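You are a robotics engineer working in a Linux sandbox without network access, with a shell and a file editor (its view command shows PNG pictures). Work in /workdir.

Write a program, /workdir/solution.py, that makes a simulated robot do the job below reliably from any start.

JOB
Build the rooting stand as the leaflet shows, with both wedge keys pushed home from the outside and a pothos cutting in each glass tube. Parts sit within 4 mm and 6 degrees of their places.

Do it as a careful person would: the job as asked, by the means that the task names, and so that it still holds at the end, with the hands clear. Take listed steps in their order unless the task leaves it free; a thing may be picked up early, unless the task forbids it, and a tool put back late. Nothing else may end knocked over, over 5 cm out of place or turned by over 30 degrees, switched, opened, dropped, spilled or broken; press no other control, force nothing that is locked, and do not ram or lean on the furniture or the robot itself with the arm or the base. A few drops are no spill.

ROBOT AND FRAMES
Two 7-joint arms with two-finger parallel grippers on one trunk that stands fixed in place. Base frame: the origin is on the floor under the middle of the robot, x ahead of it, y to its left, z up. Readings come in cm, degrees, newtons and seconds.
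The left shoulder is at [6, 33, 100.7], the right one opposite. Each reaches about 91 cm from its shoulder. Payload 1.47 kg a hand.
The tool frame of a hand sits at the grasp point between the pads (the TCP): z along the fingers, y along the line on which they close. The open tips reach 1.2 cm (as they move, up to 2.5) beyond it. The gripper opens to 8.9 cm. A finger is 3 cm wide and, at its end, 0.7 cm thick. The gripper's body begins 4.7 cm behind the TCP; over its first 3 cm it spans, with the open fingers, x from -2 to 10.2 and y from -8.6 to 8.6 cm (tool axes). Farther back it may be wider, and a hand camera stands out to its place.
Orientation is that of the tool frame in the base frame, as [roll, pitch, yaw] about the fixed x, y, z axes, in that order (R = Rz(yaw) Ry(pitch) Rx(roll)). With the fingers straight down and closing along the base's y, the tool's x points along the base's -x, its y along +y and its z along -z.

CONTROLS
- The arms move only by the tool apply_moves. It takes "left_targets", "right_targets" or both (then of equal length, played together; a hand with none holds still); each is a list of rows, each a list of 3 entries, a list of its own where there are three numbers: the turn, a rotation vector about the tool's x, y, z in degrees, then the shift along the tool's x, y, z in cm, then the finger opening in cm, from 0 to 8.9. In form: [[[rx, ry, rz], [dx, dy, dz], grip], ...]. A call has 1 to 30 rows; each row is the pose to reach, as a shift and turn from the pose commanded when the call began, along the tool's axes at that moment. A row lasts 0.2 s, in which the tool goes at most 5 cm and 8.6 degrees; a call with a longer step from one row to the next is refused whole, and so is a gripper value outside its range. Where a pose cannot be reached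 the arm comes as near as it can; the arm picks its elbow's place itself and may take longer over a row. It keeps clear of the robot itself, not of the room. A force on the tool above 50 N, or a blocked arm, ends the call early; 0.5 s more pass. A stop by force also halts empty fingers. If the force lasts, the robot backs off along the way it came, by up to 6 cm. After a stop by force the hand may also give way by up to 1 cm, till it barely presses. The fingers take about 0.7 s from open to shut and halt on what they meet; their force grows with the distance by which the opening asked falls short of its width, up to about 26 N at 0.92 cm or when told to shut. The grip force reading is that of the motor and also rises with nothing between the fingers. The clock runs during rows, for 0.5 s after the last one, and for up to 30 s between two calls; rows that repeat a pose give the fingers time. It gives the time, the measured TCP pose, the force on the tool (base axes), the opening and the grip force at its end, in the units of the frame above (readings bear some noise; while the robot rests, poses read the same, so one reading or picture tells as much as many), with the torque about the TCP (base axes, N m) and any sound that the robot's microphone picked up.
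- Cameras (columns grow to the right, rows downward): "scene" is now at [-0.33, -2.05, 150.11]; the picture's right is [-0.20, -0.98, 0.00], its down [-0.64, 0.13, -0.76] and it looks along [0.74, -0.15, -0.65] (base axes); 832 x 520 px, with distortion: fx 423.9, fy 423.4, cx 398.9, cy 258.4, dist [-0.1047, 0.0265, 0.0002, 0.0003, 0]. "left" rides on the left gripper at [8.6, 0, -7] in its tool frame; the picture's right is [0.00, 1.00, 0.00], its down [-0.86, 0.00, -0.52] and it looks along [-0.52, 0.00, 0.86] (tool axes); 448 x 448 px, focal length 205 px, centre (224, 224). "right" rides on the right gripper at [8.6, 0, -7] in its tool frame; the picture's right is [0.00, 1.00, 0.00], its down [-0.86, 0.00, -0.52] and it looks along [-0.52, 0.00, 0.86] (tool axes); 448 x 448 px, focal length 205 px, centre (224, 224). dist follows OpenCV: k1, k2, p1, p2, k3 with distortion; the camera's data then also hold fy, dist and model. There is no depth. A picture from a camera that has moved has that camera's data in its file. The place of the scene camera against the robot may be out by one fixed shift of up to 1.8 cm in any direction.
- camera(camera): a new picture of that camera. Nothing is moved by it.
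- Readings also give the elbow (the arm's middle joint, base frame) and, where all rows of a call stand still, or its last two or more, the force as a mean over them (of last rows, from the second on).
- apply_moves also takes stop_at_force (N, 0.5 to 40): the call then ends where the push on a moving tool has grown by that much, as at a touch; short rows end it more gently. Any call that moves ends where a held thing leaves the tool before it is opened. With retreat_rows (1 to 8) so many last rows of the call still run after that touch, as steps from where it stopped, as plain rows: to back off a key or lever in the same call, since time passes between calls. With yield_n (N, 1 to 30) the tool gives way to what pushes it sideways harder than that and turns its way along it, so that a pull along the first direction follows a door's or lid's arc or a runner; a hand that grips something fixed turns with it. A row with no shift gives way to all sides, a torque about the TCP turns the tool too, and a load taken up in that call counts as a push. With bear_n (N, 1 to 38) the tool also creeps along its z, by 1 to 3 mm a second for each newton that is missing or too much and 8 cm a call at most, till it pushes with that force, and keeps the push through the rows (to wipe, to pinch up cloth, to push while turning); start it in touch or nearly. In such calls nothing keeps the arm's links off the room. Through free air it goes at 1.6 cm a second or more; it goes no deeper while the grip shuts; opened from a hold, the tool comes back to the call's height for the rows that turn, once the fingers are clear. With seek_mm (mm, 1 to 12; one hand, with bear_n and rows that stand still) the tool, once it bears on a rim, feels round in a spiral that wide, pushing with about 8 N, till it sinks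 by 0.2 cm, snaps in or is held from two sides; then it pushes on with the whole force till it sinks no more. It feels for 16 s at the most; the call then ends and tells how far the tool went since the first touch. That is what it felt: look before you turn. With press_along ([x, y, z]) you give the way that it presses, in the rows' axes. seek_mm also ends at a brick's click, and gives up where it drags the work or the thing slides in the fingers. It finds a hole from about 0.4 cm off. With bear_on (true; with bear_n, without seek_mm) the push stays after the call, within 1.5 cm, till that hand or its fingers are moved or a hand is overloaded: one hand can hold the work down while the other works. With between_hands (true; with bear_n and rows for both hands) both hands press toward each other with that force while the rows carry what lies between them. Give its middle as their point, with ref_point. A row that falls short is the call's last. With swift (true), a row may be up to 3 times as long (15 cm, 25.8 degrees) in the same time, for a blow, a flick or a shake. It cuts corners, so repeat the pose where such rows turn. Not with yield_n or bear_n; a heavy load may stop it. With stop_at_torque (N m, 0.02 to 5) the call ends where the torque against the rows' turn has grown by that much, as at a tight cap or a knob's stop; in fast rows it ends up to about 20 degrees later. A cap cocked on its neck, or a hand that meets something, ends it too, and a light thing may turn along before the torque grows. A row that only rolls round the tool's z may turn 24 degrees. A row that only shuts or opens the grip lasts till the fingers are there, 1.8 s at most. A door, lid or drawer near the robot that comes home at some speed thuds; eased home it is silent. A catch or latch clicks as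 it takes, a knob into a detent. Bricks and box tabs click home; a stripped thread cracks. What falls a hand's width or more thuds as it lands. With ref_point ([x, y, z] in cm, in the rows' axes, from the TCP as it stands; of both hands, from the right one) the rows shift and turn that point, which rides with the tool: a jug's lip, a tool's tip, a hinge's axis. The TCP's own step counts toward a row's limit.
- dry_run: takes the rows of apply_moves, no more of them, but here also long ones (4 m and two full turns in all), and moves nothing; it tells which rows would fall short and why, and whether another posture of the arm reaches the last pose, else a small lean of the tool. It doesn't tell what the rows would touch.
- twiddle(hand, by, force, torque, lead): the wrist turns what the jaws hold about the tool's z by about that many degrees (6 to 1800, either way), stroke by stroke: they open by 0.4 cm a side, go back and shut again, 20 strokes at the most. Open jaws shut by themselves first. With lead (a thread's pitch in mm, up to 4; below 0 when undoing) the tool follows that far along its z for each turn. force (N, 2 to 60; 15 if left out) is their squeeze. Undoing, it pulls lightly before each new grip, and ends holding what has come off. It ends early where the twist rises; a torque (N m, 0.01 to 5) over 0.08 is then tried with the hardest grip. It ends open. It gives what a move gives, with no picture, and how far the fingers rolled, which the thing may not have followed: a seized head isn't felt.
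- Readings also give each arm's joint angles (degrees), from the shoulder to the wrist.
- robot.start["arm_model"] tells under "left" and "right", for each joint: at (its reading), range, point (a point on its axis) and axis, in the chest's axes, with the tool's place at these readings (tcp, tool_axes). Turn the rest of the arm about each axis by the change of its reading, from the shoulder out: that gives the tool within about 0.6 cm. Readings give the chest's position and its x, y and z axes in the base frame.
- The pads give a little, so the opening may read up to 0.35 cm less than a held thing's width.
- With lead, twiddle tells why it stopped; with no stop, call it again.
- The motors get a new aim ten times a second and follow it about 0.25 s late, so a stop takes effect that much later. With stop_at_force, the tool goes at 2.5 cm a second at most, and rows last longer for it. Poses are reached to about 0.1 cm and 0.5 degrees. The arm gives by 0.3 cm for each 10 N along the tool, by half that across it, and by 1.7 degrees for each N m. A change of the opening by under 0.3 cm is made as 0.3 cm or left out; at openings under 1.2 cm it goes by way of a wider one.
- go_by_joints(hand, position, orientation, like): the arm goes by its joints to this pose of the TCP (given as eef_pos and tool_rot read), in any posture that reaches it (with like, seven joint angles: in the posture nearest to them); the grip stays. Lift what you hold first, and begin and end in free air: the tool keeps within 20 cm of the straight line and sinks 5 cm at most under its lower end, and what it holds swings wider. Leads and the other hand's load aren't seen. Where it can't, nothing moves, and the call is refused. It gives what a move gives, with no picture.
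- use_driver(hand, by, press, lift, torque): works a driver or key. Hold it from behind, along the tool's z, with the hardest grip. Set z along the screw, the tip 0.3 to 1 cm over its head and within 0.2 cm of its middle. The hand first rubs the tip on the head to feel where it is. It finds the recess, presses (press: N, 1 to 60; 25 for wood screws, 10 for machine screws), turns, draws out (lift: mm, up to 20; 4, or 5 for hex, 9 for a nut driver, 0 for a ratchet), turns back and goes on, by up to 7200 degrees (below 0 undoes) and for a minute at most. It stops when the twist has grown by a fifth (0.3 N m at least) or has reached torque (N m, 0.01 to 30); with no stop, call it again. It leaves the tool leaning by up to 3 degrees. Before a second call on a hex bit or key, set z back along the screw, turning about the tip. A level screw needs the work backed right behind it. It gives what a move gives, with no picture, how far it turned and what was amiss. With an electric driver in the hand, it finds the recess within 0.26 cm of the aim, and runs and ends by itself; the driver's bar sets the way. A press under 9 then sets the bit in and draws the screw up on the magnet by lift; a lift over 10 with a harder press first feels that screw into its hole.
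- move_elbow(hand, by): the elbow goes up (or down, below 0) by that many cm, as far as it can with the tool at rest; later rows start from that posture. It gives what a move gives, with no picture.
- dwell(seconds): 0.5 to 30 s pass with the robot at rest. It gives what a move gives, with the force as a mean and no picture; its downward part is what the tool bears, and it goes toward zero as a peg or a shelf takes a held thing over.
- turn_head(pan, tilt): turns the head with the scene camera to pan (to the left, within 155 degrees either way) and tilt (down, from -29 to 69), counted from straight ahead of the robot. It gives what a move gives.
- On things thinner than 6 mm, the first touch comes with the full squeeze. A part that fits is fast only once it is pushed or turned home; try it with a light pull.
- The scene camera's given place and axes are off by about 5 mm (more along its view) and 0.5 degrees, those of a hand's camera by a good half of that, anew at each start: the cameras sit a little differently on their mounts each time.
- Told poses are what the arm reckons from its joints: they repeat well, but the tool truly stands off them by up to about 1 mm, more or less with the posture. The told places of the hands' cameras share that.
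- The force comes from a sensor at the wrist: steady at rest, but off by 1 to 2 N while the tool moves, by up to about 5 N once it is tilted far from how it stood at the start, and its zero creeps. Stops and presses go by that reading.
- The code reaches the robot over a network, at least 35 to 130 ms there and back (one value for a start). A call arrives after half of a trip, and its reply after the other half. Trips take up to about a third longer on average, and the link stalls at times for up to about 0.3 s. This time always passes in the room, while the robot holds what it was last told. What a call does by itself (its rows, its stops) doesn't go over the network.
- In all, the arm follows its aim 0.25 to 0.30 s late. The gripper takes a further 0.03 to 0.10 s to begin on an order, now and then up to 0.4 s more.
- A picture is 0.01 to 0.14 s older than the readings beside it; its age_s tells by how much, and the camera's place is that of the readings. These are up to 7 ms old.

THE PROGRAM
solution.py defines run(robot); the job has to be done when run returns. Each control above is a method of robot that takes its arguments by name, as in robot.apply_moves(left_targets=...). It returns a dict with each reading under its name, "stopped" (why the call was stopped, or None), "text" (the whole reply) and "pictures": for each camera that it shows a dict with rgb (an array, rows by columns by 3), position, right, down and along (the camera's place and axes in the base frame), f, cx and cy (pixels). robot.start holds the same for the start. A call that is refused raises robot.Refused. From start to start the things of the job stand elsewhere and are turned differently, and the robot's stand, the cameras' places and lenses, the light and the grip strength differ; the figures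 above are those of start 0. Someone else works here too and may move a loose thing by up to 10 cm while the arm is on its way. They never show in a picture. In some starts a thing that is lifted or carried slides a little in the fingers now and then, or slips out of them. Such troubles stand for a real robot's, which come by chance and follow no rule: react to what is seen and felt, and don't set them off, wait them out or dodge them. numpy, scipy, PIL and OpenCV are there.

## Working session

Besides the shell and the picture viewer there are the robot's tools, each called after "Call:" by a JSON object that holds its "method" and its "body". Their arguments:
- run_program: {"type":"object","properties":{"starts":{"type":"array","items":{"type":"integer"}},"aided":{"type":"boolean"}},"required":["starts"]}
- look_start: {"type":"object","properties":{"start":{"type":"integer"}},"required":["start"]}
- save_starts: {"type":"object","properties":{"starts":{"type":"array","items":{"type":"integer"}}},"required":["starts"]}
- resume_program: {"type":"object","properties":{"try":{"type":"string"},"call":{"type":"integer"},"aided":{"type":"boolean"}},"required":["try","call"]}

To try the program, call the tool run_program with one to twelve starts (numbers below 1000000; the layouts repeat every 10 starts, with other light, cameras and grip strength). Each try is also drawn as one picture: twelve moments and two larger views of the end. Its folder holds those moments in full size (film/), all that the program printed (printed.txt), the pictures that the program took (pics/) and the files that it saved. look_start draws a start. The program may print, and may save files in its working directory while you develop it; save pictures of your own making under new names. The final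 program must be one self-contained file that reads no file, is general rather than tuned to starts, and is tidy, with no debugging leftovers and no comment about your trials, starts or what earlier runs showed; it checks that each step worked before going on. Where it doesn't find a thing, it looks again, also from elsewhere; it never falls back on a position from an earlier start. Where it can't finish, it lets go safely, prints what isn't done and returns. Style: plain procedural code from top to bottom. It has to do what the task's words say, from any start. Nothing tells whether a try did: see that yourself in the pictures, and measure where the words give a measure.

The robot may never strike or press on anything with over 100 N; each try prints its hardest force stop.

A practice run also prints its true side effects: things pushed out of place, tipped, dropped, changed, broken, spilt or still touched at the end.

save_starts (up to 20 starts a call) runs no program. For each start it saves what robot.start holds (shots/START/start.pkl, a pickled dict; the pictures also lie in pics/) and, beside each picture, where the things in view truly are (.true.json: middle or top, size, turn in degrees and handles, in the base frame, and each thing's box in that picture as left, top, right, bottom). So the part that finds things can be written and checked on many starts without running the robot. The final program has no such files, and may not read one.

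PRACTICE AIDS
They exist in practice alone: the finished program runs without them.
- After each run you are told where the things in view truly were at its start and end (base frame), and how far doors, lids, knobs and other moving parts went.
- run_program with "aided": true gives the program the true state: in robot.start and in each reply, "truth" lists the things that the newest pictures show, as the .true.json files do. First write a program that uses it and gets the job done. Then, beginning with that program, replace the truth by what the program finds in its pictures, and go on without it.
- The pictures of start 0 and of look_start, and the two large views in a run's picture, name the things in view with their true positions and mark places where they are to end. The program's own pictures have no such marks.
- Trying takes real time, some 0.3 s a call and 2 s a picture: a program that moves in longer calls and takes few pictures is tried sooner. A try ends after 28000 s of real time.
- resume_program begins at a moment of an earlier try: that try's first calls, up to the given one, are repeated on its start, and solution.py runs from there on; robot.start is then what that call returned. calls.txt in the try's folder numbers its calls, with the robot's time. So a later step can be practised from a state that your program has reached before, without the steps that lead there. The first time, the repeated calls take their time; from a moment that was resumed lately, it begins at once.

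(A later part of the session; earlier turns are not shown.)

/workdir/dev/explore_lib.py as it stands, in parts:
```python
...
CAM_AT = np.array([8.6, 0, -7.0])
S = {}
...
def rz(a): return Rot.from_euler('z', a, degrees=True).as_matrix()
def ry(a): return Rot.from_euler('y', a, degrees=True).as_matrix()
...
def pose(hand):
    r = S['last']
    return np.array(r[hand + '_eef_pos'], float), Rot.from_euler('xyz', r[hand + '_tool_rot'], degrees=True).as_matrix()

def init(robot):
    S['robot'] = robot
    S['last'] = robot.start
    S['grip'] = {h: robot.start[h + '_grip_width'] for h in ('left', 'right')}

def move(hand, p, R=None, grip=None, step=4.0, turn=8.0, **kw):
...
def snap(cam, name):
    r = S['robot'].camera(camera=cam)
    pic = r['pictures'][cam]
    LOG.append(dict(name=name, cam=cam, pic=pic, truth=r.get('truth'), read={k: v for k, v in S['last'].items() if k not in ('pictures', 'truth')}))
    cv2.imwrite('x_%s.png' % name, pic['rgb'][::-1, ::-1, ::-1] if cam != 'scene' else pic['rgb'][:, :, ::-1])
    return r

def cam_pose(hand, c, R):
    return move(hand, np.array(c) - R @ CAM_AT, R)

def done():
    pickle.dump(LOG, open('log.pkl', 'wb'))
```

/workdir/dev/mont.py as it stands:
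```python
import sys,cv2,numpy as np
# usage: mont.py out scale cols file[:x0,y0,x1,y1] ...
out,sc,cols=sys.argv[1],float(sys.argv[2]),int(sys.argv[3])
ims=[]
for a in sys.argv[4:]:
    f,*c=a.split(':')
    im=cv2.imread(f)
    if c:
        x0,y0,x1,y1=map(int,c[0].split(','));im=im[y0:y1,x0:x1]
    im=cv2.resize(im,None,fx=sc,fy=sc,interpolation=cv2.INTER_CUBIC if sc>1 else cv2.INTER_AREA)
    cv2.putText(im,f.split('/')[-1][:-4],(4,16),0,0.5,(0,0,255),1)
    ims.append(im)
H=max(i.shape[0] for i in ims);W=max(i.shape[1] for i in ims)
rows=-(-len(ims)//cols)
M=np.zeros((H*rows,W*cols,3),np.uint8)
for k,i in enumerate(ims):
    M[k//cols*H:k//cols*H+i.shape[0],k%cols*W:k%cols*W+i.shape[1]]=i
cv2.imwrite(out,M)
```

```bash
cd /workdir; cat >> dev/explore_lib.py <<'EOF'

def tool(az, t): return rz(az) @ ry(-t) @ np.diag([1., -1, -1])

def joints(hand, p, R, like=None):
    kw = {} if like is None else dict(like=like)
    try:
        r = S['robot'].go_by_joints(hand=hand, position=list(map(float, p)), orientation=list(Rot.from_matrix(R).as_euler('xyz', degrees=True)), **kw)
    except S['robot'].Refused as e:
        print('refused', e); return None
    S['last'] = r
    p1, R1 = pose(hand)
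    print('%.1f joints' % r['time'], hand, np.round(p, 2), 'err', np.round(p1 - p, 2), r[hand + '_joint angles'], r['stopped'])
    return r

def grip(hand, w):
    S['grip'][hand] = w
    r = S['robot'].apply_moves(**{hand + '_targets': [[[0, 0, 0], [0, 0, 0], w]]})
    S['last'] = r
    print('%.1f grip' % r['time'], hand, w, r[hand + '_grip_width'], r[hand + '_finger_force'], r[hand + '_ft_force'], r['stopped'])
    return r

def look_at(hand, target, dist, az, t):
    R = tool(az, t)
    ax = R @ np.array([-0.518, 0, 0.855])
    return cam_pose(hand, np.array(target) - dist * ax, R)
EOF
sed -i "s/cv2.imwrite('x_%s.png' % name, .*/cv2.imwrite('x_%s.png' % name, pic['rgb'][:, :, ::-1])/" dev/explore_lib.py
cat dev/explore_lib.py > solution.py; cat >> solution.py <<'EOF'

def run(robot):
    init(robot)
    joints('left', [55, 30, 105], tool(0, 30), [5, 20, 0, 100, 0, 40, 5])
    joints('right', [55, -35, 105], tool(0, 30), [5, 20, 0, 100, 0, 40, 5])
    snap('scene', 'scene0')
    look_at('left', [62, 5, 75], 32, -20, 31); snap('left', 'all')
    look_at('left', [70, 12, 76.4], 15, -10, 31); snap('left', 'base_l')
    look_at('left', [70, 4, 76.4], 18, 0, 31); snap('left', 'base_c')
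    look_at('left', [80, 7, 75.3], 15, 0, 35); snap('left', 'long_l')
    look_at('left', [80, 2, 75.3], 20, 0, 40); snap('left', 'long_c')
    look_at('left', [57, 4.7, 75.3], 17, 0, 31); snap('left', 'wide_c')
    look_at('left', [58, 28, 75.3], 14, 0, 31); snap('left', 'keys')
    move('left', [62, 26, 102], tool(5, 35))
    look_at('left', [72, 29, 89], 14, 5, 35); snap('left', 'up_top')
    move('left', [72, 26.5, 95], tool(5, 35), grip=3.2)
    snap('left', 'up_pre')
    move('left', [71.0, 26.41, 88.2], tool(5, 35), stop_at_force=8)
    snap('left', 'up_pre2')
    grip('left', 0)
    snap('left', 'up_held')
    move('left', [71.0, 26.41, 94], tool(5, 35))
    r = move('left', [62, 10, 106], tool(0, 35)); snap('left', 'up_held2')
    print(robot.dwell(seconds=1)['text'])
    c = np.array([63, 10, 99.5])
    move('right', [58, -15, 102], tool(45, 70))
    R = tool(80, 110)
    look_at('right', c, 17, 70, 110); snap('right', 'up_side')
    look_at('right', c + [0, 0, -3], 14, 70, 115); snap('right', 'up_side2')
    look_at('right', c, 17, 35, 110); snap('right', 'up_side3')
    move('left', [62, 10, 106], tool(0, 35))
    move('right', [55, -25, 105], tool(10, 50))
    move('left', [71.0, 26.41, 94], tool(5, 35))
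    move('left', [71.0, 26.41, 88.2], tool(5, 35), stop_at_force=8)
    grip('left', 3.2)
    move('left', [71.0, 26.41, 97], tool(5, 35))
    # key
    move('left', [56.8, 35.3, 85], tool(-92, 0))
    move('left', [56.8, 35.3, 78.0], tool(-92, 0), stop_at_force=5)
    snap('left', 'key_pre')
    grip('left', 0)
    move('left', [56.8, 35.3, 85], tool(-92, 0))
    move('left', [58, 10, 100], tool(0, 0))
    snap('left', 'key_held')
    c = np.array([59, 10, 97])
    look_at('right', c, 14.5, 75, 115); snap('right', 'key_side')
    look_at('right', c, 14.5, 45, 100); snap('right', 'key_side2')
    move('right', [52, -20, 103], tool(10, 50))
    move('left', [56.8, 35.3, 85], tool(-92, 0))
    move('left', [56.8, 35.3, 78.0], tool(-92, 0), stop_at_force=5)
    grip('left', 3.2)
    move('left', [56.8, 35.3, 95], tool(-92, 0), grip=8.9)
    # tube
    look_at('right', [60, -15, 88], 15, 10, 45); snap('right', 'tubes_top')
    look_at('right', [68, -31, 86], 17, 0, 45); snap('right', 'cut_top')
    move('right', [52, -14.8, 97], tool(10, 50), grip=4.5)
    move('right', [52.4, -14.87, 87.5], tool(10, 50), stop_at_force=5); snap('right', 'tube_pre')
    grip('right', 2.0); snap('right', 'tube_held')
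    move('right', [52.4, -14.87, 93], tool(10, 50))
    move('right', [58, 0, 104], tool(20, 50)); snap('right', 'tube_held2')
    move('left', [55, 25, 102], tool(-60, 70))
    look_at('left', [59.4, .5, 97], 17, -70, 110); snap('left', 'tube_side')
    move('right', [52.4, -14.87, 93], tool(10, 50))
    move('right', [52.4, -14.87, 87.5], tool(10, 50), stop_at_force=5)
    grip('right', 4.5)
    move('right', [50, -15.3, 97], tool(10, 50))
    # cutting
    move('right', [56, -31.2, 97], tool(0, 60), grip=5.5)
    move('right', [56, -31.2, 86], tool(0, 60))
    move('right', [60.2, -31.2, 84.2], tool(0, 60), stop_at_force=5); snap('right', 'cut_pre')
    grip('right', 2.6); snap('right', 'cut_held')
    move('right', [60.2, -31.2, 97], tool(0, 60))
    move('right', [58, 0, 98], tool(10, 60)); snap('right', 'cut_held2')
    look_at('left', [59.4, .3, 96], 17, -70, 110); snap('left', 'cut_side')
    look_at('left', [59.4, .3, 94], 15, -45, 115); snap('left', 'cut_side2')
    done()
EOF
```

```text
(no output)
```

Call:
{"method": "run_program", "body": {"starts": [10], "aided": true}}

```text
start 10: the program ran to its end; ended at 107 s after 91 calls; force stops 0; side effects: none; picture: runs/003_start10/film.png
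truly, at the start (base frame, cm): stand base middle [70.0, 6.4, 75.2], turned -91.0 degrees; stepped upright middle [71.5, 32.1, 81.7], turned -85.0 degrees; wedge key middle [60.5, 22.4, 75.2], turned -118.0 degrees; stepped upright middle [72.0, 26.5, 81.7], turned -85.0 degrees; wedge key middle [56.8, 34.0, 75.2], turned 88.0 degrees; wide rail middle [56.8, 4.7, 74.7], turned -92.0 degrees; long rail middle [79.6, 1.4, 74.7], turned -92.0 degrees; glass tube middle [53.9, -14.6, 81.3], turned -95.0 degrees; pothos cutting middle [61.7, -31.2, 82.4], turned -22.0 degrees; glass tube middle [59.3, -15.1, 81.3], turned -95.0 degrees; pothos cutting middle [67.1, -31.3, 82.4], turned 18.0 degrees; glass tube middle [64.7, -15.6, 81.3], turned -95.0 degrees; pothos cutting middle [72.5, -31.5, 82.4], turned -7.0 degrees; glass tube middle [70.1, -16.1, 81.3], turned -95.0 degrees; pothos cutting middle [77.9, -31.7, 82.4], turned 8.0 degrees; brown box right front ear middle [54.9, -61.3, 74.1], turned to -0.0 degrees (shut 90.0, open 0.0)
truly, at the end (base frame, cm): stand base middle [70.0, 6.4, 75.2], turned -91.0 degrees; stepped upright middle [71.5, 32.1, 81.7], turned -85.0 degrees; wedge key middle [60.5, 22.4, 75.2], turned -118.0 degrees; stepped upright middle [71.9, 26.4, 81.7], turned -85.0 degrees; wedge key middle [56.7, 34.0, 75.2], turned 88.0 degrees; wide rail middle [56.8, 4.7, 74.7], turned -92.0 degrees; long rail middle [79.6, 1.4, 74.7], turned -92.0 degrees; glass tube middle [53.8, -14.2, 81.3], turned -106.0 degrees; pothos cutting middle [61.7, -31.2, 82.4], turned -22.0 degrees; glass tube middle [59.2, -14.7, 81.3], turned -96.0 degrees; pothos cutting middle [67.1, -31.3, 82.4], turned 18.0 degrees; glass tube middle [64.6, -15.3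, 81.3], turned -96.0 degrees; pothos cutting middle [72.5, -31.5, 82.4], turned -7.0 degrees; glass tube middle [70.0, -15.9, 81.3], turned -96.0 degrees; pothos cutting middle [77.9, -31.7, 82.4], turned 8.0 degrees; tube holder middle [61.9, -15.0, 75.5], turned -96.0 degrees
truly, parts that move: brown box right front ear turns from 90 (shut) to 0 (open) degrees: -0 at the start, -0 to -0 on the way, -0 at the end
1.0, -174.5] None []
87.0 grip right 2.0 2.0 0.0 [-2.6, -0.2, -0.5] None
88.0 move right [ 52.4  -14.87  93.  ] err [ 7.01 16.15  6.1 ] [ 37.42 -47.93  50.78] F [-2.5, -0.3, -0.4] w 2.0 [133.0, -115.7, -79.8, 118.8, 65.3, -1.8, -174.2] None []
88.9 move right [ 58   0 104] err [ 1.53  1.19 -4.78] [ 40.61 -43.28  41.65] F [-2.6, -0.3, -0.3] w 2.0 [133.1, -115.3, -79.4, 118.8, 65.6, -2.7, -173.8] None []
91.7 move left [ 55  25 102] err [ 0.08 -0.08  0.05] [0.28 0.32 0.12] F [0.2, -0.1, -0.3] w 8.88 [-25.3, -5.9, 11.9, 135.0, 84.6, 65.4, -124.7] None []
93.8 move left [56.95  7.22 94.62] err [ 0.01  0.01 -0.03] [-0.13  0.06  0.18] F [0.1, -0.3, -0.5] w 8.88 [-17.7, 36.3, 22.5, 124.9, 111.3, 90.4, -165.0] None []
94.8 move right [ 52.4  -14.87  93.  ] err [ 7.17 15.77  6.04] [ 36.52 -46.47  50.45] F [-2.3, -0.2, -0.6] w 2.0 [132.8, -115.7, -78.8, 119.1, 66.0, -4.3, -174.0] None []
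95.7 move right [ 52.4  -14.87  87.5 ] err [ 7.16 15.46 11.5 ] [ 36.33 -45.83  50.58] F [-2.5, -0.2, -0.6] w 2.0 [132.3, -115.2, -78.9, 119.4, 66.3, -4.8, -173.6] None []
97.0 grip right 4.5 4.49 0.1 [-2.4, -0.2, -0.6] None
97.9 move right [ 50.  -15.3  97. ] err [ 9.51 15.7   1.9 ] [ 35.82 -45.22  50.05] F [-2.3, -0.2, -0.7] w 4.49 [132.5, -116.8, -77.6, 119.7, 66.5, -7.3, -174.5] None []
98.7 move right [ 56.  -31.2  97. ] err [ 3.52 31.08  1.9 ] [ 26.47 -39.35  60.96] F [-2.5, -0.2, -0.6] w 5.49 [131.5, -115.8, -77.9, 120.2, 66.9, -7.5, -173.7] None []
99.6 move right [ 56.  -31.2  86. ] err [ 3.64 30.62 12.67] [ 26.27 -39.45  60.6 ] F [-2.5, -0.4, -0.5] w 5.49 [130.8, -116.3, -78.2, 120.6, 66.6, -7.6, -173.9] None []
100.5 move right [ 60.2 -31.2  84.2] err [-0.44 30.19 14.28] [ 26.04 -38.69  60.55] F [-2.2, -0.2, -0.4] w 5.49 [130.0, -115.0, -78.8, 120.7, 67.1, -7.3, -173.0] None []
101.9 grip right 2.6 2.6 0.0 [-2.4, -0.2, -0.3] None
103.0 move right [ 60.2 -31.2  97. ] err [-0.37 29.66  1.51] [ 25.7  -38.08  60.11] F [-2.3, -0.3, -0.5] w 2.6 [129.6, -115.7, -78.0, 121.1, 67.3, -9.0, -173.2] None []
103.8 move right [58  0 98] err [ 1.83 -1.53  0.41] [ 28.51 -35.19  50.66] F [-2.3, -0.2, -0.5] w 2.6 [129.5, -115.7, -78.2, 121.1, 67.2, -8.8, -173.1] None []
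104.9 move left [56.95  7.02 93.62] err [ 0.03 -0.05 -0.06] [-0.04 -0.46 -0.23] F [0.0, -0.1, -0.3] w 8.88 [-17.2, 38.3, 22.1, 123.7, 110.3, 90.7, -166.1] None []
106.7 move left [55.92  3.78 90.79] err [-0.04  0.03  0.03] [ 0.24  0.18 -0.19] F [-0.1, -0.1, 0.0] w 8.88 [23.7, 37.9, -3.5, 136.1, 157.6, 110.0, -175.3] None []
```

```bash
cd /workdir/runs/003_start10; grep -E "move|joints|grip " printed.txt | head -62 | cut -c1-210; cd /workdir; R=runs/003_start10; python3 dev/mont.py view/a.png 1.5 3 $R/x_all.png $R/x_base_c.png $R/x_long_l.png $R/x_up_top.png $R/x_up_held.png $R/x_up_side.png $R/x_up_side2.png $R/x_key_pre.png $R/x_key_side.png
```

```text
3.9 joints left [ 55  30 105] err [ 0.   -0.05 -0.04] [5.0, -18.0, -0.9, 133.2, -3.8, 35.1, 6.6] None
7.5 joints right [ 55 -35 105] err [ 0.    0.07 -0.03] [0.0, -18.1, -2.5, 133.3, 1.0, 35.0, -3.2] None
10.5 move left [58.57  6.25 96.56] err [ 0.06  0.03 -0.03] [ 0.25 -0.3   0.31] F [0.0, -0.1, -0.3] w 8.88 [14.8, 6.3, 12.6, 122.5, -15.1, 21.0, 19.7] None []
12.4 move left [66.34 12.64 80.97] err [ 0.02 -0.13  0.03] [-0.42  0.07 -0.06] F [-0.1, -0.3, 0.0] w 8.88 [19.4, 31.4, -3.2, 114.8, -27.8, 3.4, 34.5] None []
14.6 move left [66.3   4.   83.96] err [ 0.04  0.08 -0.21] [ 0.09  0.2  -0.35] F [0.2, -0.2, -0.3] w 8.88 [37.8, 33.6, -12.5, 104.1, -26.0, 17.2, 51.9] None []
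16.8 move left [75.98  7.   79.6 ] err [-0.13 -0.11  0.2 ] [0.16 0.   0.41] F [0.1, -0.1, -0.3] w 8.88 [30.0, 50.1, -11.5, 85.4, -23.7, 14.2, 46.9] None []
18.1 move left [74.86  2.   84.17] err [-0.02  0.09 -0.03] [ 0.08 -0.1  -0.14] F [0.1, -0.1, 0.0] w 8.88 [39.1, 47.5, -18.1, 86.0, -26.0, 13.9, 54.1] None []
21.1 move left [53.3   4.7  81.86] err [ 0.05 -0.03 -0.  ] [0.  0.1 0. ] F [-0.2, -0.3, -0.2] w 8.88 [62.3, 21.4, -32.0, 129.2, -42.0, 8.8, 75.1] None []
23.2 move left [54.28 28.   78.87] err [ 0.01  0.02 -0.09] [0.09 0.2  0.05] F [0.4, -0.4, -0.2] w 8.88 [46.5, 25.2, -51.2, 142.4, -58.0, -20.7, 64.9] None []
26.3 move left [ 62  26 102] err [-0.15  0.14  0.02] [-0.38 -0.33 -0.39] F [-0.1, -0.1, -0.2] w 8.88 [13.0, -4.0, -5.1, 126.8, -18.2, 23.5, 27.1] None []
27.6 move left [68.06 28.66 92.3 ] err [ 0.06 -0.04  0.08] [0.15 0.11 0.21] F [0.0, -0.4, 0.1] w 8.88 [9.7, 15.2, -6.6, 120.2, -19.7, 10.8, 27.3] None []
29.3 move left [72.  26.5 95. ] err [-0.01  0.02 -0.11] [0.15 0.21 0.11] F [-0.1, -0.3, -0.1] w 3.16 [10.1, 19.5, -4.5, 109.1, -16.9, 17.9, 26.0] None []
32.9 move left [71.   26.41 88.2 ] err [-0.03  0.05  0.01] [ 0.12 -0.39  0.16] F [0.3, 0.0, -0.5] w 3.16 [13.9, 24.8, -9.8, 114.2, -21.7, 7.1, 32.2] None []
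34.3 grip left 0 1.2 21.5 [0.2, -0.2, 0.0] None
35.6 move left [71.   26.41 94.  ] err [ 0.03  0.05 -0.03] [-0.08 -0.01 -0.06] F [0.1, -0.1, -0.9] w 1.2 [10.4, 18.7, -4.9, 112.1, -17.7, 15.6, 26.8] None []
37.6 move left [ 62  10 106] err [-0.08  0.    0.11] [-0.25  0.3  -0.27] F [0.0, -0.4, -0.8] w 1.2 [24.9, 3.0, 0.8, 110.6, -24.0, 36.8, 41.1] None []
41.8 move right [ 58 -15 102] err [-0.01  0.05 -0.06] [-0.14 -0.    0.22] F [-1.3, -0.1, 0.1] w 8.88 [105.2, -56.3, -77.0, 143.7, 35.7, -20.9, -87.5] None []
44.4 move right [60.55  3.28 97.12] err [-0.03 -0.4   2.15] [ 1.   -2.06 -0.28] F [-2.6, -0.7, -0.4] w 8.88 [135.9, -113.3, -83.1, 115.4, 46.8, 6.7, -156.3] None []
45.5 move right [61.65  6.3  93.18] err [-1.09 -3.34  6.5 ] [-3.   -0.98 -0.33] F [-2.5, -0.4, -0.2] w 8.88 [136.1, -113.5, -82.9, 115.2, 46.1, 7.5, -156.1] stopped in row 2 (right hand): the arm was blocked (h
46.6 move right [57.14  5.9  97.12] err [ 3.16 -2.69  2.58] [ 0.65 -3.21 31.03] F [-2.7, -0.2, -0.4] w 8.88 [136.9, -115.7, -80.4, 114.9, 61.4, 4.0, -173.7] None []
47.6 move left [ 62  10 106] err [0.04 0.03 0.  ] [-0.16  0.3  -0.11] F [0.0, -0.1, -0.7] w 1.2 [24.9, 3.2, 0.7, 110.5, -23.9, 36.6, 41.0] None []
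48.5 move right [ 55 -25 105] err [ 5.39 27.71 -5.78] [ 37.99 -50.75  50.67] F [-2.7, -0.3, -0.4] w 8.88 [136.2, -116.4, -79.8, 115.5, 62.6, 1.6, -174.5] None []
50.7 move left [71.   26.41 94.  ] err [-0.02  0.06  0.08] [ 0.37 -0.47  0.23] F [-0.3, -0.3, -0.4] w 1.2 [11.0, 18.5, -5.6, 112.3, -19.6, 15.2, 28.7] None []
53.8 move left [71.   26.41 88.2 ] err [-0.04  0.03  0.05] [-0.17  0.08  0.19] F [0.0, -0.3, -0.4] w 1.2 [12.6, 24.7, -8.2, 113.8, -21.7, 8.0, 32.0] None []
54.9 grip left 3.2 3.16 0.0 [0.0, -0.1, -0.1] None
56.3 move left [71.   26.41 97.  ] err [ 0.03  0.01 -0.02] [-0.16 -0.01  0.19] F [0.1, -0.1, -0.3] w 3.16 [9.2, 16.2, -3.2, 110.3, -16.7, 19.9, 25.6] None []
59.6 move left [56.8 35.3 85. ] err [ 0.05 -0.01  0.11] [ 0.21  0.19 -0.3 ] F [0.2, -0.3, -0.2] w 3.16 [-19.1, 16.5, 17.5, 117.1, -6.9, 47.5, -89.9] None []
63.1 move left [56.8 35.3 78. ] err [-0.05  0.03 -0.05] [ 0.19 -0.21  0.4 ] F [-0.1, -0.1, 0.0] w 3.16 [-17.6, 24.3, 15.3, 119.8, -10.7, 36.9, -86.7] None []
64.6 grip left 0 1.2 21.7 [0.1, -0.1, 0.3] None
65.6 move left [56.8 35.3 85. ] err [ 0.03  0.03 -0.03] [ 0.1 -0.  -0.1] F [0.2, 0.0, 0.0] w 1.2 [-19.2, 16.5, 17.5, 117.4, -6.8, 47.1, -89.9] None []
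68.9 move left [ 58  10 100] err [0.04 0.01 0.1 ] [-0.4  0.2 -0.1] F [0.1, 0.0, -0.2] w 1.2 [9.8, 19.1, 16.9, 87.7, -5.3, 74.0, 27.2] None []
70.2 move right [57.85  5.72 93.73] err [ 1.41 -2.21  6.66] [-1.01 -2.6  -6.52] F [-2.6, -0.4, -0.6] w 8.88 [136.1, -112.8, -83.1, 115.4, 59.4, 9.6, -170.0] stopped in row 2 (right hand): the arm was blocked (h
71.2 move right [55.38  6.38 94.99] err [ 3.67 -2.71  5.17] [ 10.32 -10.03  22.16] F [-2.7, -0.3, -0.6] w 8.88 [136.5, -116.3, -80.9, 116.4, 60.8, 5.2, -174.0] None []
72.2 move right [ 52 -20 103] err [ 7.06 23.37 -3.2 ] [ 39.17 -52.34  52.09] F [-2.5, -0.2, -0.6] w 8.88 [135.9, -116.1, -80.9, 116.9, 61.4, 3.8, -173.7] None []
75.3 move left [56.8 35.3 85. ] err [-0.04 -0.02  0.  ] [-0.1  0.   0.3] F [-0.1, 0.1, -0.1] w 1.2 [-18.1, 16.3, 16.3, 117.5, -6.1, 47.0, -90.0] None []
78.8 move left [56.8 35.3 78. ] err [ 0.    0.05 -0.02] [-0.1  0.  -0.3] F [-0.1, 0.0, -0.2] w 1.2 [-16.8, 24.4, 14.4, 119.4, -9.7, 37.3, -88.2] None []
79.9 grip left 3.2 3.2 0.0 [0.0, 0.0, -0.3] None
81.8 move left [56.8 35.3 95. ] err [ 0.02 -0.06 -0.02] [-0.01 -0.2  -0.3 ] F [-0.2, -0.3, 0.1] w 8.88 [-18.7, 8.5, 17.1, 110.0, -2.8, 61.7, -92.7] None []
82.6 move right [ 55.37 -15.82  91.53] err [ 3.75 19.01  8.03] [ 42.21 -55.62  51.19] F [-2.7, -0.2, -0.5] w 8.88 [135.6, -115.2, -81.3, 116.8, 62.7, 3.8, -174.0] None []
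83.7 move right [ 62.82 -31.    91.47] err [-3.46 33.03  7.89] [ 37.06 -58.26  58.79] F [-2.5, -0.2, -0.6] w 8.88 [134.0, -116.1, -80.4, 118.0, 63.8, 0.8, -174.3] None []
84.7 move right [ 52.  -14.8  97. ] err [ 7.36 16.58  2.33] [ 37.88 -48.93  51.01] F [-2.5, -0.3, -0.5] w 4.49 [133.7, -115.7, -80.0, 118.3, 64.4, -0.5, -173.9] None []
85.7 move right [ 52.4  -14.87  87.5 ] err [ 7.04 16.38 11.72] [ 37.63 -48.68  50.65] F [-2.6, -0.1, -0.6] w 4.49 [133.3, -115.9, -79.9, 118.5, 65.0, -1.0, -174.5] None []
87.0 grip right 2.0 2.0 0.0 [-2.6, -0.2, -0.5] None
88.0 move right [ 52.4  -14.87  93.  ] err [ 7.01 16.15  6.1 ] [ 37.42 -47.93  50.78] F [-2.5, -0.3, -0.4] w 2.0 [133.0, -115.7, -79.8, 118.8, 65.3, -1.8, -174.2] None []
88.9 move right [ 58   0 104] err [ 1.53  1.19 -4.78] [ 40.61 -43.28  41.65] F [-2.6, -0.3, -0.3] w 2.0 [133.1, -115.3, -79.4, 118.8, 65.6, -2.7, -173.8] None []
91.7 move left [ 55  25 102] err [ 0.08 -0.08  0.05] [0.28 0.32 0.12] F [0.2, -0.1, -0.3] w 8.88 [-25.3, -5.9, 11.9, 135.0, 84.6, 65.4, -124.7] None []
93.8 move left [56.95  7.22 94.62] err [ 0.01  0.01 -0.03] [-0.13  0.06  0.18] F [0.1, -0.3, -0.5] w 8.88 [-17.7, 36.3, 22.5, 124.9, 111.3, 90.4, -165.0] None []
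94.8 move right [ 52.4  -14.87  93.  ] err [ 7.17 15.77  6.04] [ 36.52 -46.47  50.45] F [-2.3, -0.2, -0.6] w 2.0 [132.8, -115.7, -78.8, 119.1, 66.0, -4.3, -174.0] None []
95.7 move right [ 52.4  -14.87  87.5 ] err [ 7.16 15.46 11.5 ] [ 36.33 -45.83  50.58] F [-2.5, -0.2, -0.6] w 2.0 [132.3, -115.2, -78.9, 119.4, 66.3, -4.8, -173.6] None []
97.0 grip right 4.5 4.49 0.1 [-2.4, -0.2, -0.6] None
97.9 move right [ 50.  -15.3  97. ] err [ 9.51 15.7   1.9 ] [ 35.82 -45.22  50.05] F [-2.3, -0.2, -0.7] w 4.49 [132.5, -116.8, -77.6, 119.7, 66.5, -7.3, -174.5] None []
98.7 move right [ 56.  -31.2  97. ] err [ 3.52 31.08  1.9 ] [ 26.47 -39.35  60.96] F [-2.5, -0.2, -0.6] w 5.49 [131.5, -115.8, -77.9, 120.2, 66.9, -7.5, -173.7] None []
99.6 move right [ 56.  -31.2  86. ] err [ 3.64 30.62 12.67] [ 26.27 -39.45  60.6 ] F [-2.5, -0.4, -0.5] w 5.49 [130.8, -116.3, -78.2, 120.6, 66.6, -7.6, -173.9] None []
100.5 move right [ 60.2 -31.2  84.2] err [-0.44 30.19 14.28] [ 26.04 -38.69  60.55] F [-2.2, -0.2, -0.4] w 5.49 [130.0, -115.0, -78.8, 120.7, 67.1, -7.3, -173.0] None []
101.9 grip right 2.6 2.6 0.0 [-2.4, -0.2, -0.3] None
103.0 move right [ 60.2 -31.2  97. ] err [-0.37 29.66  1.51] [ 25.7  -38.08  60.11] F [-2.3, -0.3, -0.5] w 2.6 [129.6, -115.7, -78.0, 121.1, 67.3, -9.0, -173.2] None []
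103.8 move right [58  0 98] err [ 1.83 -1.53  0.41] [ 28.51 -35.19  50.66] F [-2.3, -0.2, -0.5] w 2.6 [129.5, -115.7, -78.2, 121.1, 67.2, -8.8, -173.1] None []
104.9 move left [56.95  7.02 93.62] err [ 0.03 -0.05 -0.06] [-0.04 -0.46 -0.23] F [0.0, -0.1, -0.3] w 8.88 [-17.2, 38.3, 22.1, 123.7, 110.3, 90.7, -166.1] None []
106.7 move left [55.92  3.78 90.79] err [-0.04  0.03  0.03] [ 0.24  0.18 -0.19] F [-0.1, -0.1, 0.0] w 8.88 [23.7, 37.9, -3.5, 136.1, 157.6, 110.0, -175.3] None []
```

View /workdir/view/a.png

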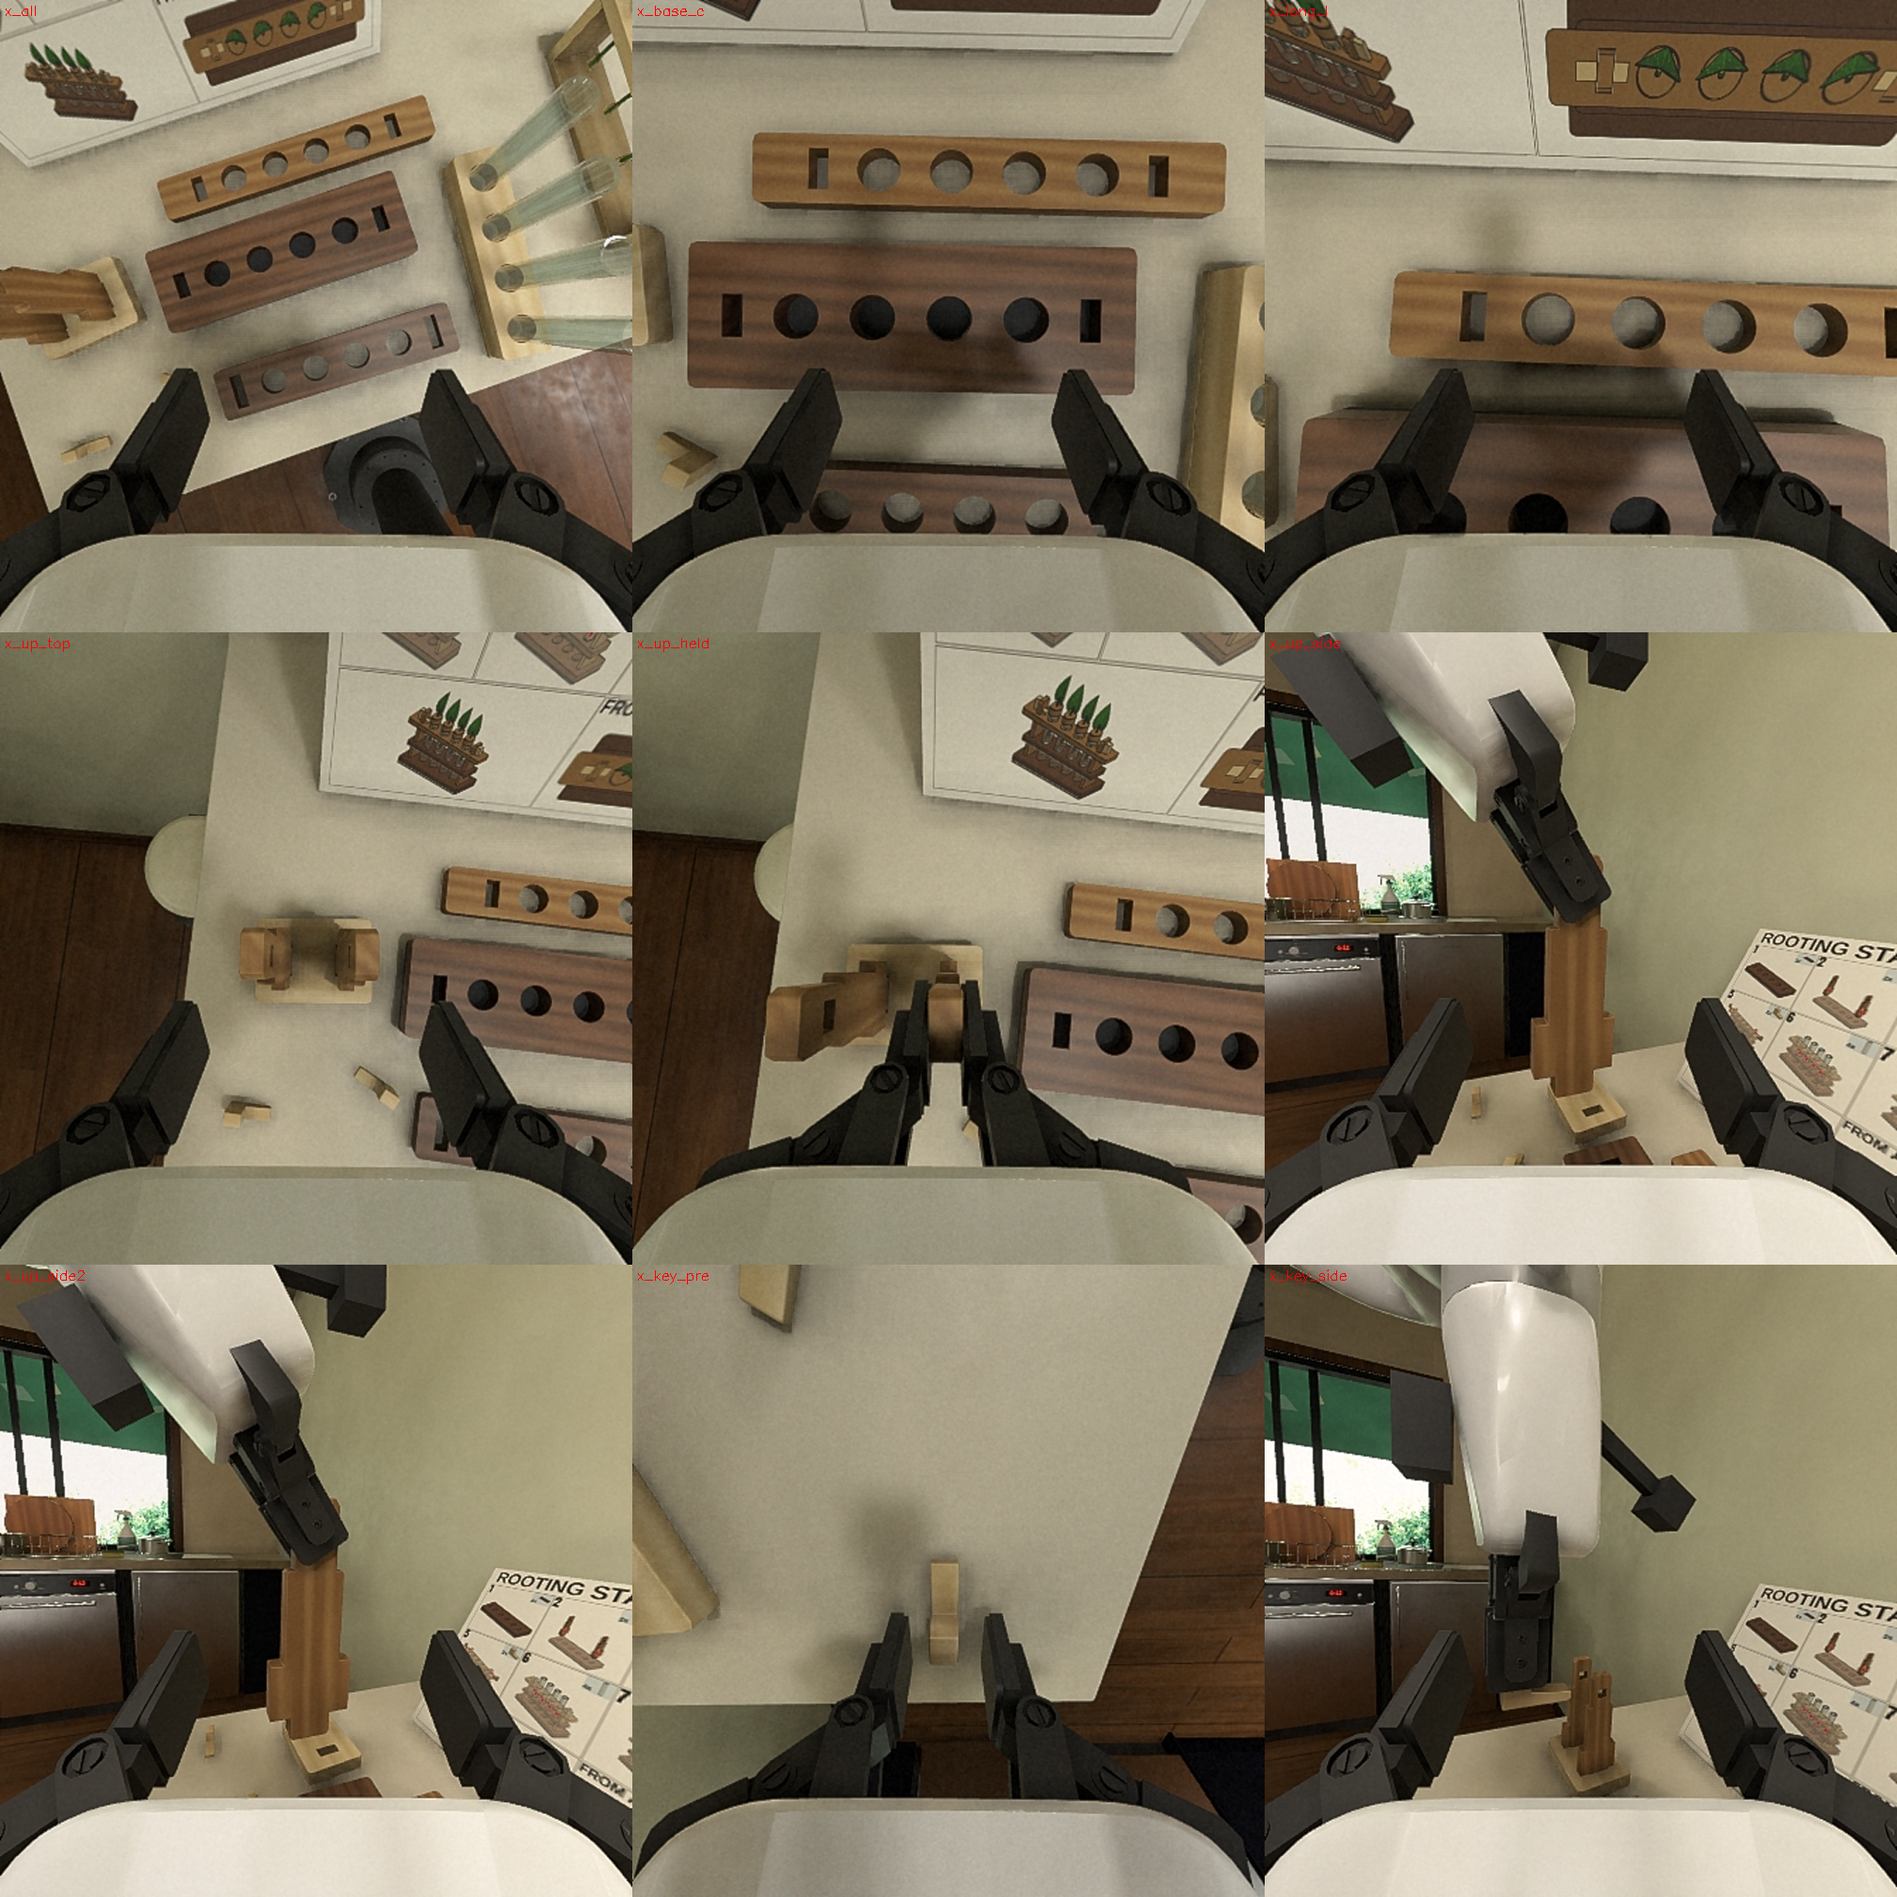

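```bash
cd /workdir; cat >> dev/explore_lib.py <<'EOF'

def fk(hand, q):
    m = S['robot'].start['arm_model'][hand]; CH = np.array(S['robot'].start['chest position'])
    R = np.eye(3); t = np.zeros(3); P = []; A = []
    for i in range(7):
        a = np.array(m['axis'][i]); a = a / np.linalg.norm(a); p = np.array(m['point'][i])
        P.append(R @ p + t + CH); A.append(R @ a)
        Q = cv2.Rodrigues(a * np.radians(q[i] - m['at'][i]))[0]
        t = t + R @ (p - Q @ p); R = R @ Q
    return R @ np.array(m['tcp']) + t + CH, R @ np.array(m['tool_axes']).T, np.array(P), np.array(A)

def ik(hand, p, R):
    from scipy.optimize import least_squares
    rg = np.array(S['robot'].start['arm_model'][hand]['range'])
    def res(q):
        p1, R1, P, A = fk(hand, q)
        return np.r_[p - p1, 20 * cv2.Rodrigues(R @ R1.T)[0].ravel(), 0.004 * q[2], 0.0003 * q[4], 0.0003 * q[6], 0.003 * (132 - P[3][2])]
    best = min((least_squares(res, [10, 20, 0, 100, j5, 30, j7], bounds=(rg[:, 0] + 8, rg[:, 1] - 8)) for j5, j7 in [(0, 0), (70, -100), (-70, 100), (0, 150), (0, -150)]), key=lambda s: s.cost)
    return best.x, np.linalg.norm(best.fun[:6])

def go(hand, p, R):
    q, e = ik(hand, np.array(p, float), R)
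    print('ik', q.round(0), round(e, 3), fk(hand, q)[2][3].round(0))
    return joints(hand, p, R, [float(v) for v in q])

def go_look(hand, target, dist, az, t, flip=False):
    R = tool(az, t) @ (rz(180) if flip else np.eye(3))
    ax = R @ np.array([-0.518, 0, 0.855])
    return go(hand, np.array(target) - dist * ax - R @ CAM_AT, R)
EOF
cat dev/explore_lib.py > solution.py; cat >> solution.py <<'EOF'

def run(robot):
    init(robot)
    go('left', [55, 30, 105], tool(0, 30))
    go('right', [55, -35, 105], tool(0, 30))
    P, R = np.array([68, 5, 95.]), tool(-5, 35)
    go('left', P, R)
    def rep(tag, r):
        S['last'] = r
        p1, R1 = pose('left')
        print('T', tag, r['time'], np.round(p1 - P, 2), np.round(Rot.from_matrix(R1 @ R.T).as_rotvec(degrees=True), 2), r['left_ft_force'])
    for i in range(2): rep('dwell', robot.dwell(seconds=0.5))
    for i in range(3): rep('zero', robot.apply_moves(left_targets=[[[0, 0, 0], [0, 0, 0], 8.88]]))
    for i in range(5): rep('fix', move('left', P, R))
    for i in range(6): rep('y+.02', robot.apply_moves(left_targets=[[[0, 0, 0], list(R.T @ [0, 0.02, 0]), 8.88]]))
    for i in range(6): rep('y-.02', robot.apply_moves(left_targets=[[[0, 0, 0], list(R.T @ [0, -0.02, 0]), 8.88]]))
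    for i in range(4): rep('z-.5', robot.apply_moves(left_targets=[[[0, 0, 0], list(R.T @ [0, 0, -0.5]), 8.88]]))
    for i in range(4): rep('z+.5', robot.apply_moves(left_targets=[[[0, 0, 0], list(R.T @ [0, 0, 0.5]), 8.88]], stop_at_force=5))
    for i in range(2):
        rep('x+5', robot.apply_moves(left_targets=[[[0, 0, 0], list(R.T @ [4, 0, 0]), 8.88]]))
        rep('dwell', robot.dwell(seconds=0.5))
        rep('x-5', robot.apply_moves(left_targets=[[[0, 0, 0], list(R.T @ [-4, 0, 0]), 8.88]]))
        rep('dwell', robot.dwell(seconds=0.5))
    go('left', [55, 30, 105], tool(0, 30))
    go_look('right', [60, -15, 88], 15, 10, 45); snap('right', 'tubes_top')
    go_look('right', [68, -31, 86], 17, 0, 45); snap('right', 'cut_top')
    go('right', [52, -14.9, 97], tool(10, 45)); grip('right', 4.5)
    move('right', [52.6, -14.83, 88.2], tool(10, 45), stop_at_force=5); snap('right', 'tube_pre')
    grip('right', 2.0); snap('right', 'tube_held')
    move('right', [52.6, -14.83, 93], tool(10, 45))
    move('right', [52.6, -14.83, 104], tool(10, 45))
    go('right', [60, 0, 104], tool(10, 45)); snap('right', 'tube_held2')
    go_look('left', [61.3, .3, 96], 16, -75, 50, True); snap('left', 'tube_side')
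    go_look('left', [61.3, .3, 92], 14, -75, 50, True); snap('left', 'tube_side2')
    go('right', [52.6, -14.83, 104], tool(10, 45))
    move('right', [52.6, -14.83, 93], tool(10, 45))
    move('right', [52.6, -14.83, 88.2], tool(10, 45), stop_at_force=5)
    grip('right', 4.5)
    move('right', [51, -15.1, 97], tool(10, 45))
    go('right', [56, -31.2, 97], tool(0, 55)); grip('right', 5.5)
    move('right', [56, -31.2, 87.5], tool(0, 55))
    move('right', [60.2, -31.2, 84.0], tool(0, 55), stop_at_force=5); snap('right', 'cut_pre')
    grip('right', 2.6); snap('right', 'cut_held')
    move('right', [60.2, -31.2, 100], tool(0, 55))
    go('right', [60, 0, 97], tool(10, 55)); snap('right', 'cut_held2')
    go_look('left', [61.3, .3, 94], 15, -75, 50, True); snap('left', 'cut_side')
    go_look('left', [61.3, .3, 93], 14, -50, 55, True); snap('left', 'cut_side2')
    go('left', [55, 25, 105], tool(0, 30))
    go('right', [50, -30, 108], tool(0, 55))
    go_look('left', [72, 26.5, 84], 14.5, 75, 35, True); snap('left', 'up_side')
    go('left', [55, 25, 105], tool(0, 30))
    go_look('left', [56.8, 34, 75], 13, 0, 20, True); snap('left', 'key_side')
    done()
EOF
```

```text
(no output)
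```

Call:
{"method": "run_program", "body": {"starts": [10], "aided": true}}

```text
start 10: the program ran to its end; ended at 117 s after 86 calls; force stops 0; side effects: root cutting0 is still touched; picture: runs/004_start10/film.png
truly, at the start (base frame, cm): stand base middle [70.0, 6.4, 75.2], turned -91.0 degrees; stepped upright middle [71.5, 32.1, 81.7], turned -85.0 degrees; wedge key middle [60.5, 22.4, 75.2], turned -118.0 degrees; stepped upright middle [72.0, 26.5, 81.7], turned -85.0 degrees; wedge key middle [56.8, 34.0, 75.2], turned 88.0 degrees; wide rail middle [56.8, 4.7, 74.7], turned -92.0 degrees; long rail middle [79.6, 1.4, 74.7], turned -92.0 degrees; glass tube middle [53.9, -14.6, 81.3], turned -95.0 degrees; pothos cutting middle [61.7, -31.2, 82.4], turned -22.0 degrees; glass tube middle [59.3, -15.1, 81.3], turned -95.0 degrees; pothos cutting middle [67.1, -31.3, 82.4], turned 18.0 degrees; glass tube middle [64.7, -15.6, 81.3], turned -95.0 degrees; pothos cutting middle [72.5, -31.5, 82.4], turned -7.0 degrees; glass tube middle [70.1, -16.1, 81.3], turned -95.0 degrees; pothos cutting middle [77.9, -31.7, 82.4], turned 8.0 degrees; brown box right front ear middle [54.9, -61.3, 74.1], turned to -0.0 degrees (shut 90.0, open 0.0)
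truly, at the end (base frame, cm): stand base middle [70.0, 6.4, 75.2], turned -91.0 degrees; stepped upright middle [71.5, 32.1, 81.7], turned -85.0 degrees; wedge key middle [60.5, 22.4, 75.2], turned -118.0 degrees; stepped upright middle [72.0, 26.5, 81.7], turned -85.0 degrees; wedge key middle [56.8, 34.0, 75.2], turned 88.0 degrees; wide rail middle [56.8, 4.7, 74.7], turned -92.0 degrees; long rail middle [79.6, 1.4, 74.7], turned -92.0 degrees; glass tube middle [54.0, -14.7, 81.3], turned -96.0 degrees; pothos cutting middle [51.5, -30.1, 106.4], turned -22.0 degrees; glass tube middle [59.3, -15.1, 81.3], turned -95.0 degrees; pothos cutting middle [67.0, -31.4, 82.4], turned 18.0 degrees; glass tube middle [64.7, -15.6, 81.3], turned -95.0 degrees; pothos cutting middle [72.4, -31.6, 82.4], turned -7.0 degrees; glass tube middle [70.1, -16.1, 81.3], turned -95.0 degrees; pothos cutting middle [77.8, -31.7, 82.4], turned 8.0 degrees; slotted block middle [71.8, 29.3, 74.9], turned -85.0 degrees
truly, parts that move: brown box right front ear turns from 90 (shut) to 0 (open) degrees: -0 at the start, -0 to -0 on the way, -0 at the end
0.03 -0.21 -0.17] F [-0.7, 0.5, -0.6] w 2.6 [-20.2, -5.0, 33.5, 139.1, -99.2, 0.5, 103.4] None []
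83.3 move right [ 52.6  -14.83  88.2 ] err [0.04 0.01 0.02] [-0.03 -0.21 -0.17] F [-0.4, 0.6, 0.9] w 2.6 [-17.7, 3.5, 34.4, 136.2, -123.5, 7.6, 127.2] None []
85.2 grip right 4.5 4.49 0.1 [-0.6, 0.3, 0.0] None
86.6 move right [ 51.  -15.1  97. ] err [0.04 0.07 0.02] [-0.12  0.28 -0.17] F [-0.9, 0.3, 0.3] w 4.49 [0.2, -15.1, 15.9, 149.2, -52.0, 1.5, 58.9] None []
ik [  6.  -7.   0. 157.  13. -25.  -8.] 0.0 [  7. -33. 130.]
89.0 joints right [ 56.  -31.2  97. ] err [ 0.01 -0.01  0.02] [3.0, -7.4, 2.5, 156.8, 9.9, -24.7, -5.5] None
90.1 grip right 5.5 5.49 0.1 [-1.2, 0.4, -0.3] None
91.4 move right [ 56.  -31.2  87.5] err [ 0.   -0.02  0.03] [-0.23  0.1   0.07] F [-0.9, 0.7, -0.3] w 5.49 [2.9, 13.7, 1.7, 156.5, 5.7, -45.2, -2.0] None []
94.3 move right [ 60.2 -31.2  84. ] err [ 0.02 -0.03  0.  ] [-0.23  0.1  -0.03] F [-1.1, 0.6, -0.6] w 5.43 [4.9, 25.6, -1.3, 146.6, 3.9, -47.0, -0.3] None []
96.1 grip right 2.6 3.2 18.8 [-1.4, 0.0, 2.3] None
97.7 move right [ 60.2 -31.2 100. ] err [-0.06 -0.05 -0.08] [ 0.17  0.2  -0.05] F [-1.2, 0.5, -0.1] w 3.2 [6.3, -4.9, 0.4, 146.9, 18.2, -17.5, -13.3] None []
ik [ 49.  24.   0. 107.  92. -31. -67.] 0.0 [ 17. -20. 125.]
refused it found no way there; nothing moved
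ik [ 18.  13.   0. 111.  65.  45.  79.] 0.0 [ 17.  29. 128.]
99.3 joints left [60.28  4.09 98.38] err [-0.06  0.06 -0.04] [17.3, 13.0, 0.4, 111.0, 64.8, 45.3, 78.7] None
ik [ 30.   9.   0. 120.  98.  17.  70.] 0.0 [ 14.  28. 129.]
101.1 joints left [59.18  2.83 96.95] err [-0.01  0.07  0.03] [23.3, 8.7, 6.8, 120.4, 97.3, 15.8, 69.6] None
ik [ 11. -17.   0. 132.  -9.  36.  17.] 0.0 [  3.  34. 130.]
105.1 joints left [ 55  25 105] err [ 0.   -0.06 -0.03] [8.5, -16.8, 2.2, 132.0, -8.6, 35.3, 16.6] None
ik [  1. -38.   0. 158. -17.   4.  18.] 0.0 [ -8. -33. 127.]
107.1 joints right [ 50 -30 108] err [ 0.02 -0.01 -0.01] [1.4, -37.6, 0.5, 158.4, -16.1, 4.4, 17.1] None
ik [ 19.  44.  -0.  72. -37.  71. -72.] 0.0 [ 29.  25. 118.]
110.0 joints left [71.43 24.37 89.05] err [ 0.03 -0.04 -0.04] [18.1, 44.0, 0.8, 71.2, -37.7, 71.9, -71.9] None
ik [ 11. -17.   0. 132.  -9.  36.  17.] 0.0 [  3.  34. 130.]
112.9 joints left [ 55  25 105] err [-0.01  0.03 -0.02] [12.0, -16.8, -1.2, 132.1, -9.7, 35.3, 17.3] None
ik [  9.  17.  -8. 137.  15.   7. 167.] 0.002 [ 19.  32. 127.]
116.8 joints left [57.15 34.   79.51] err [-0.04  0.   -0.03] [11.3, 17.0, -10.1, 136.5, 17.5, 7.2, 165.2] None
```

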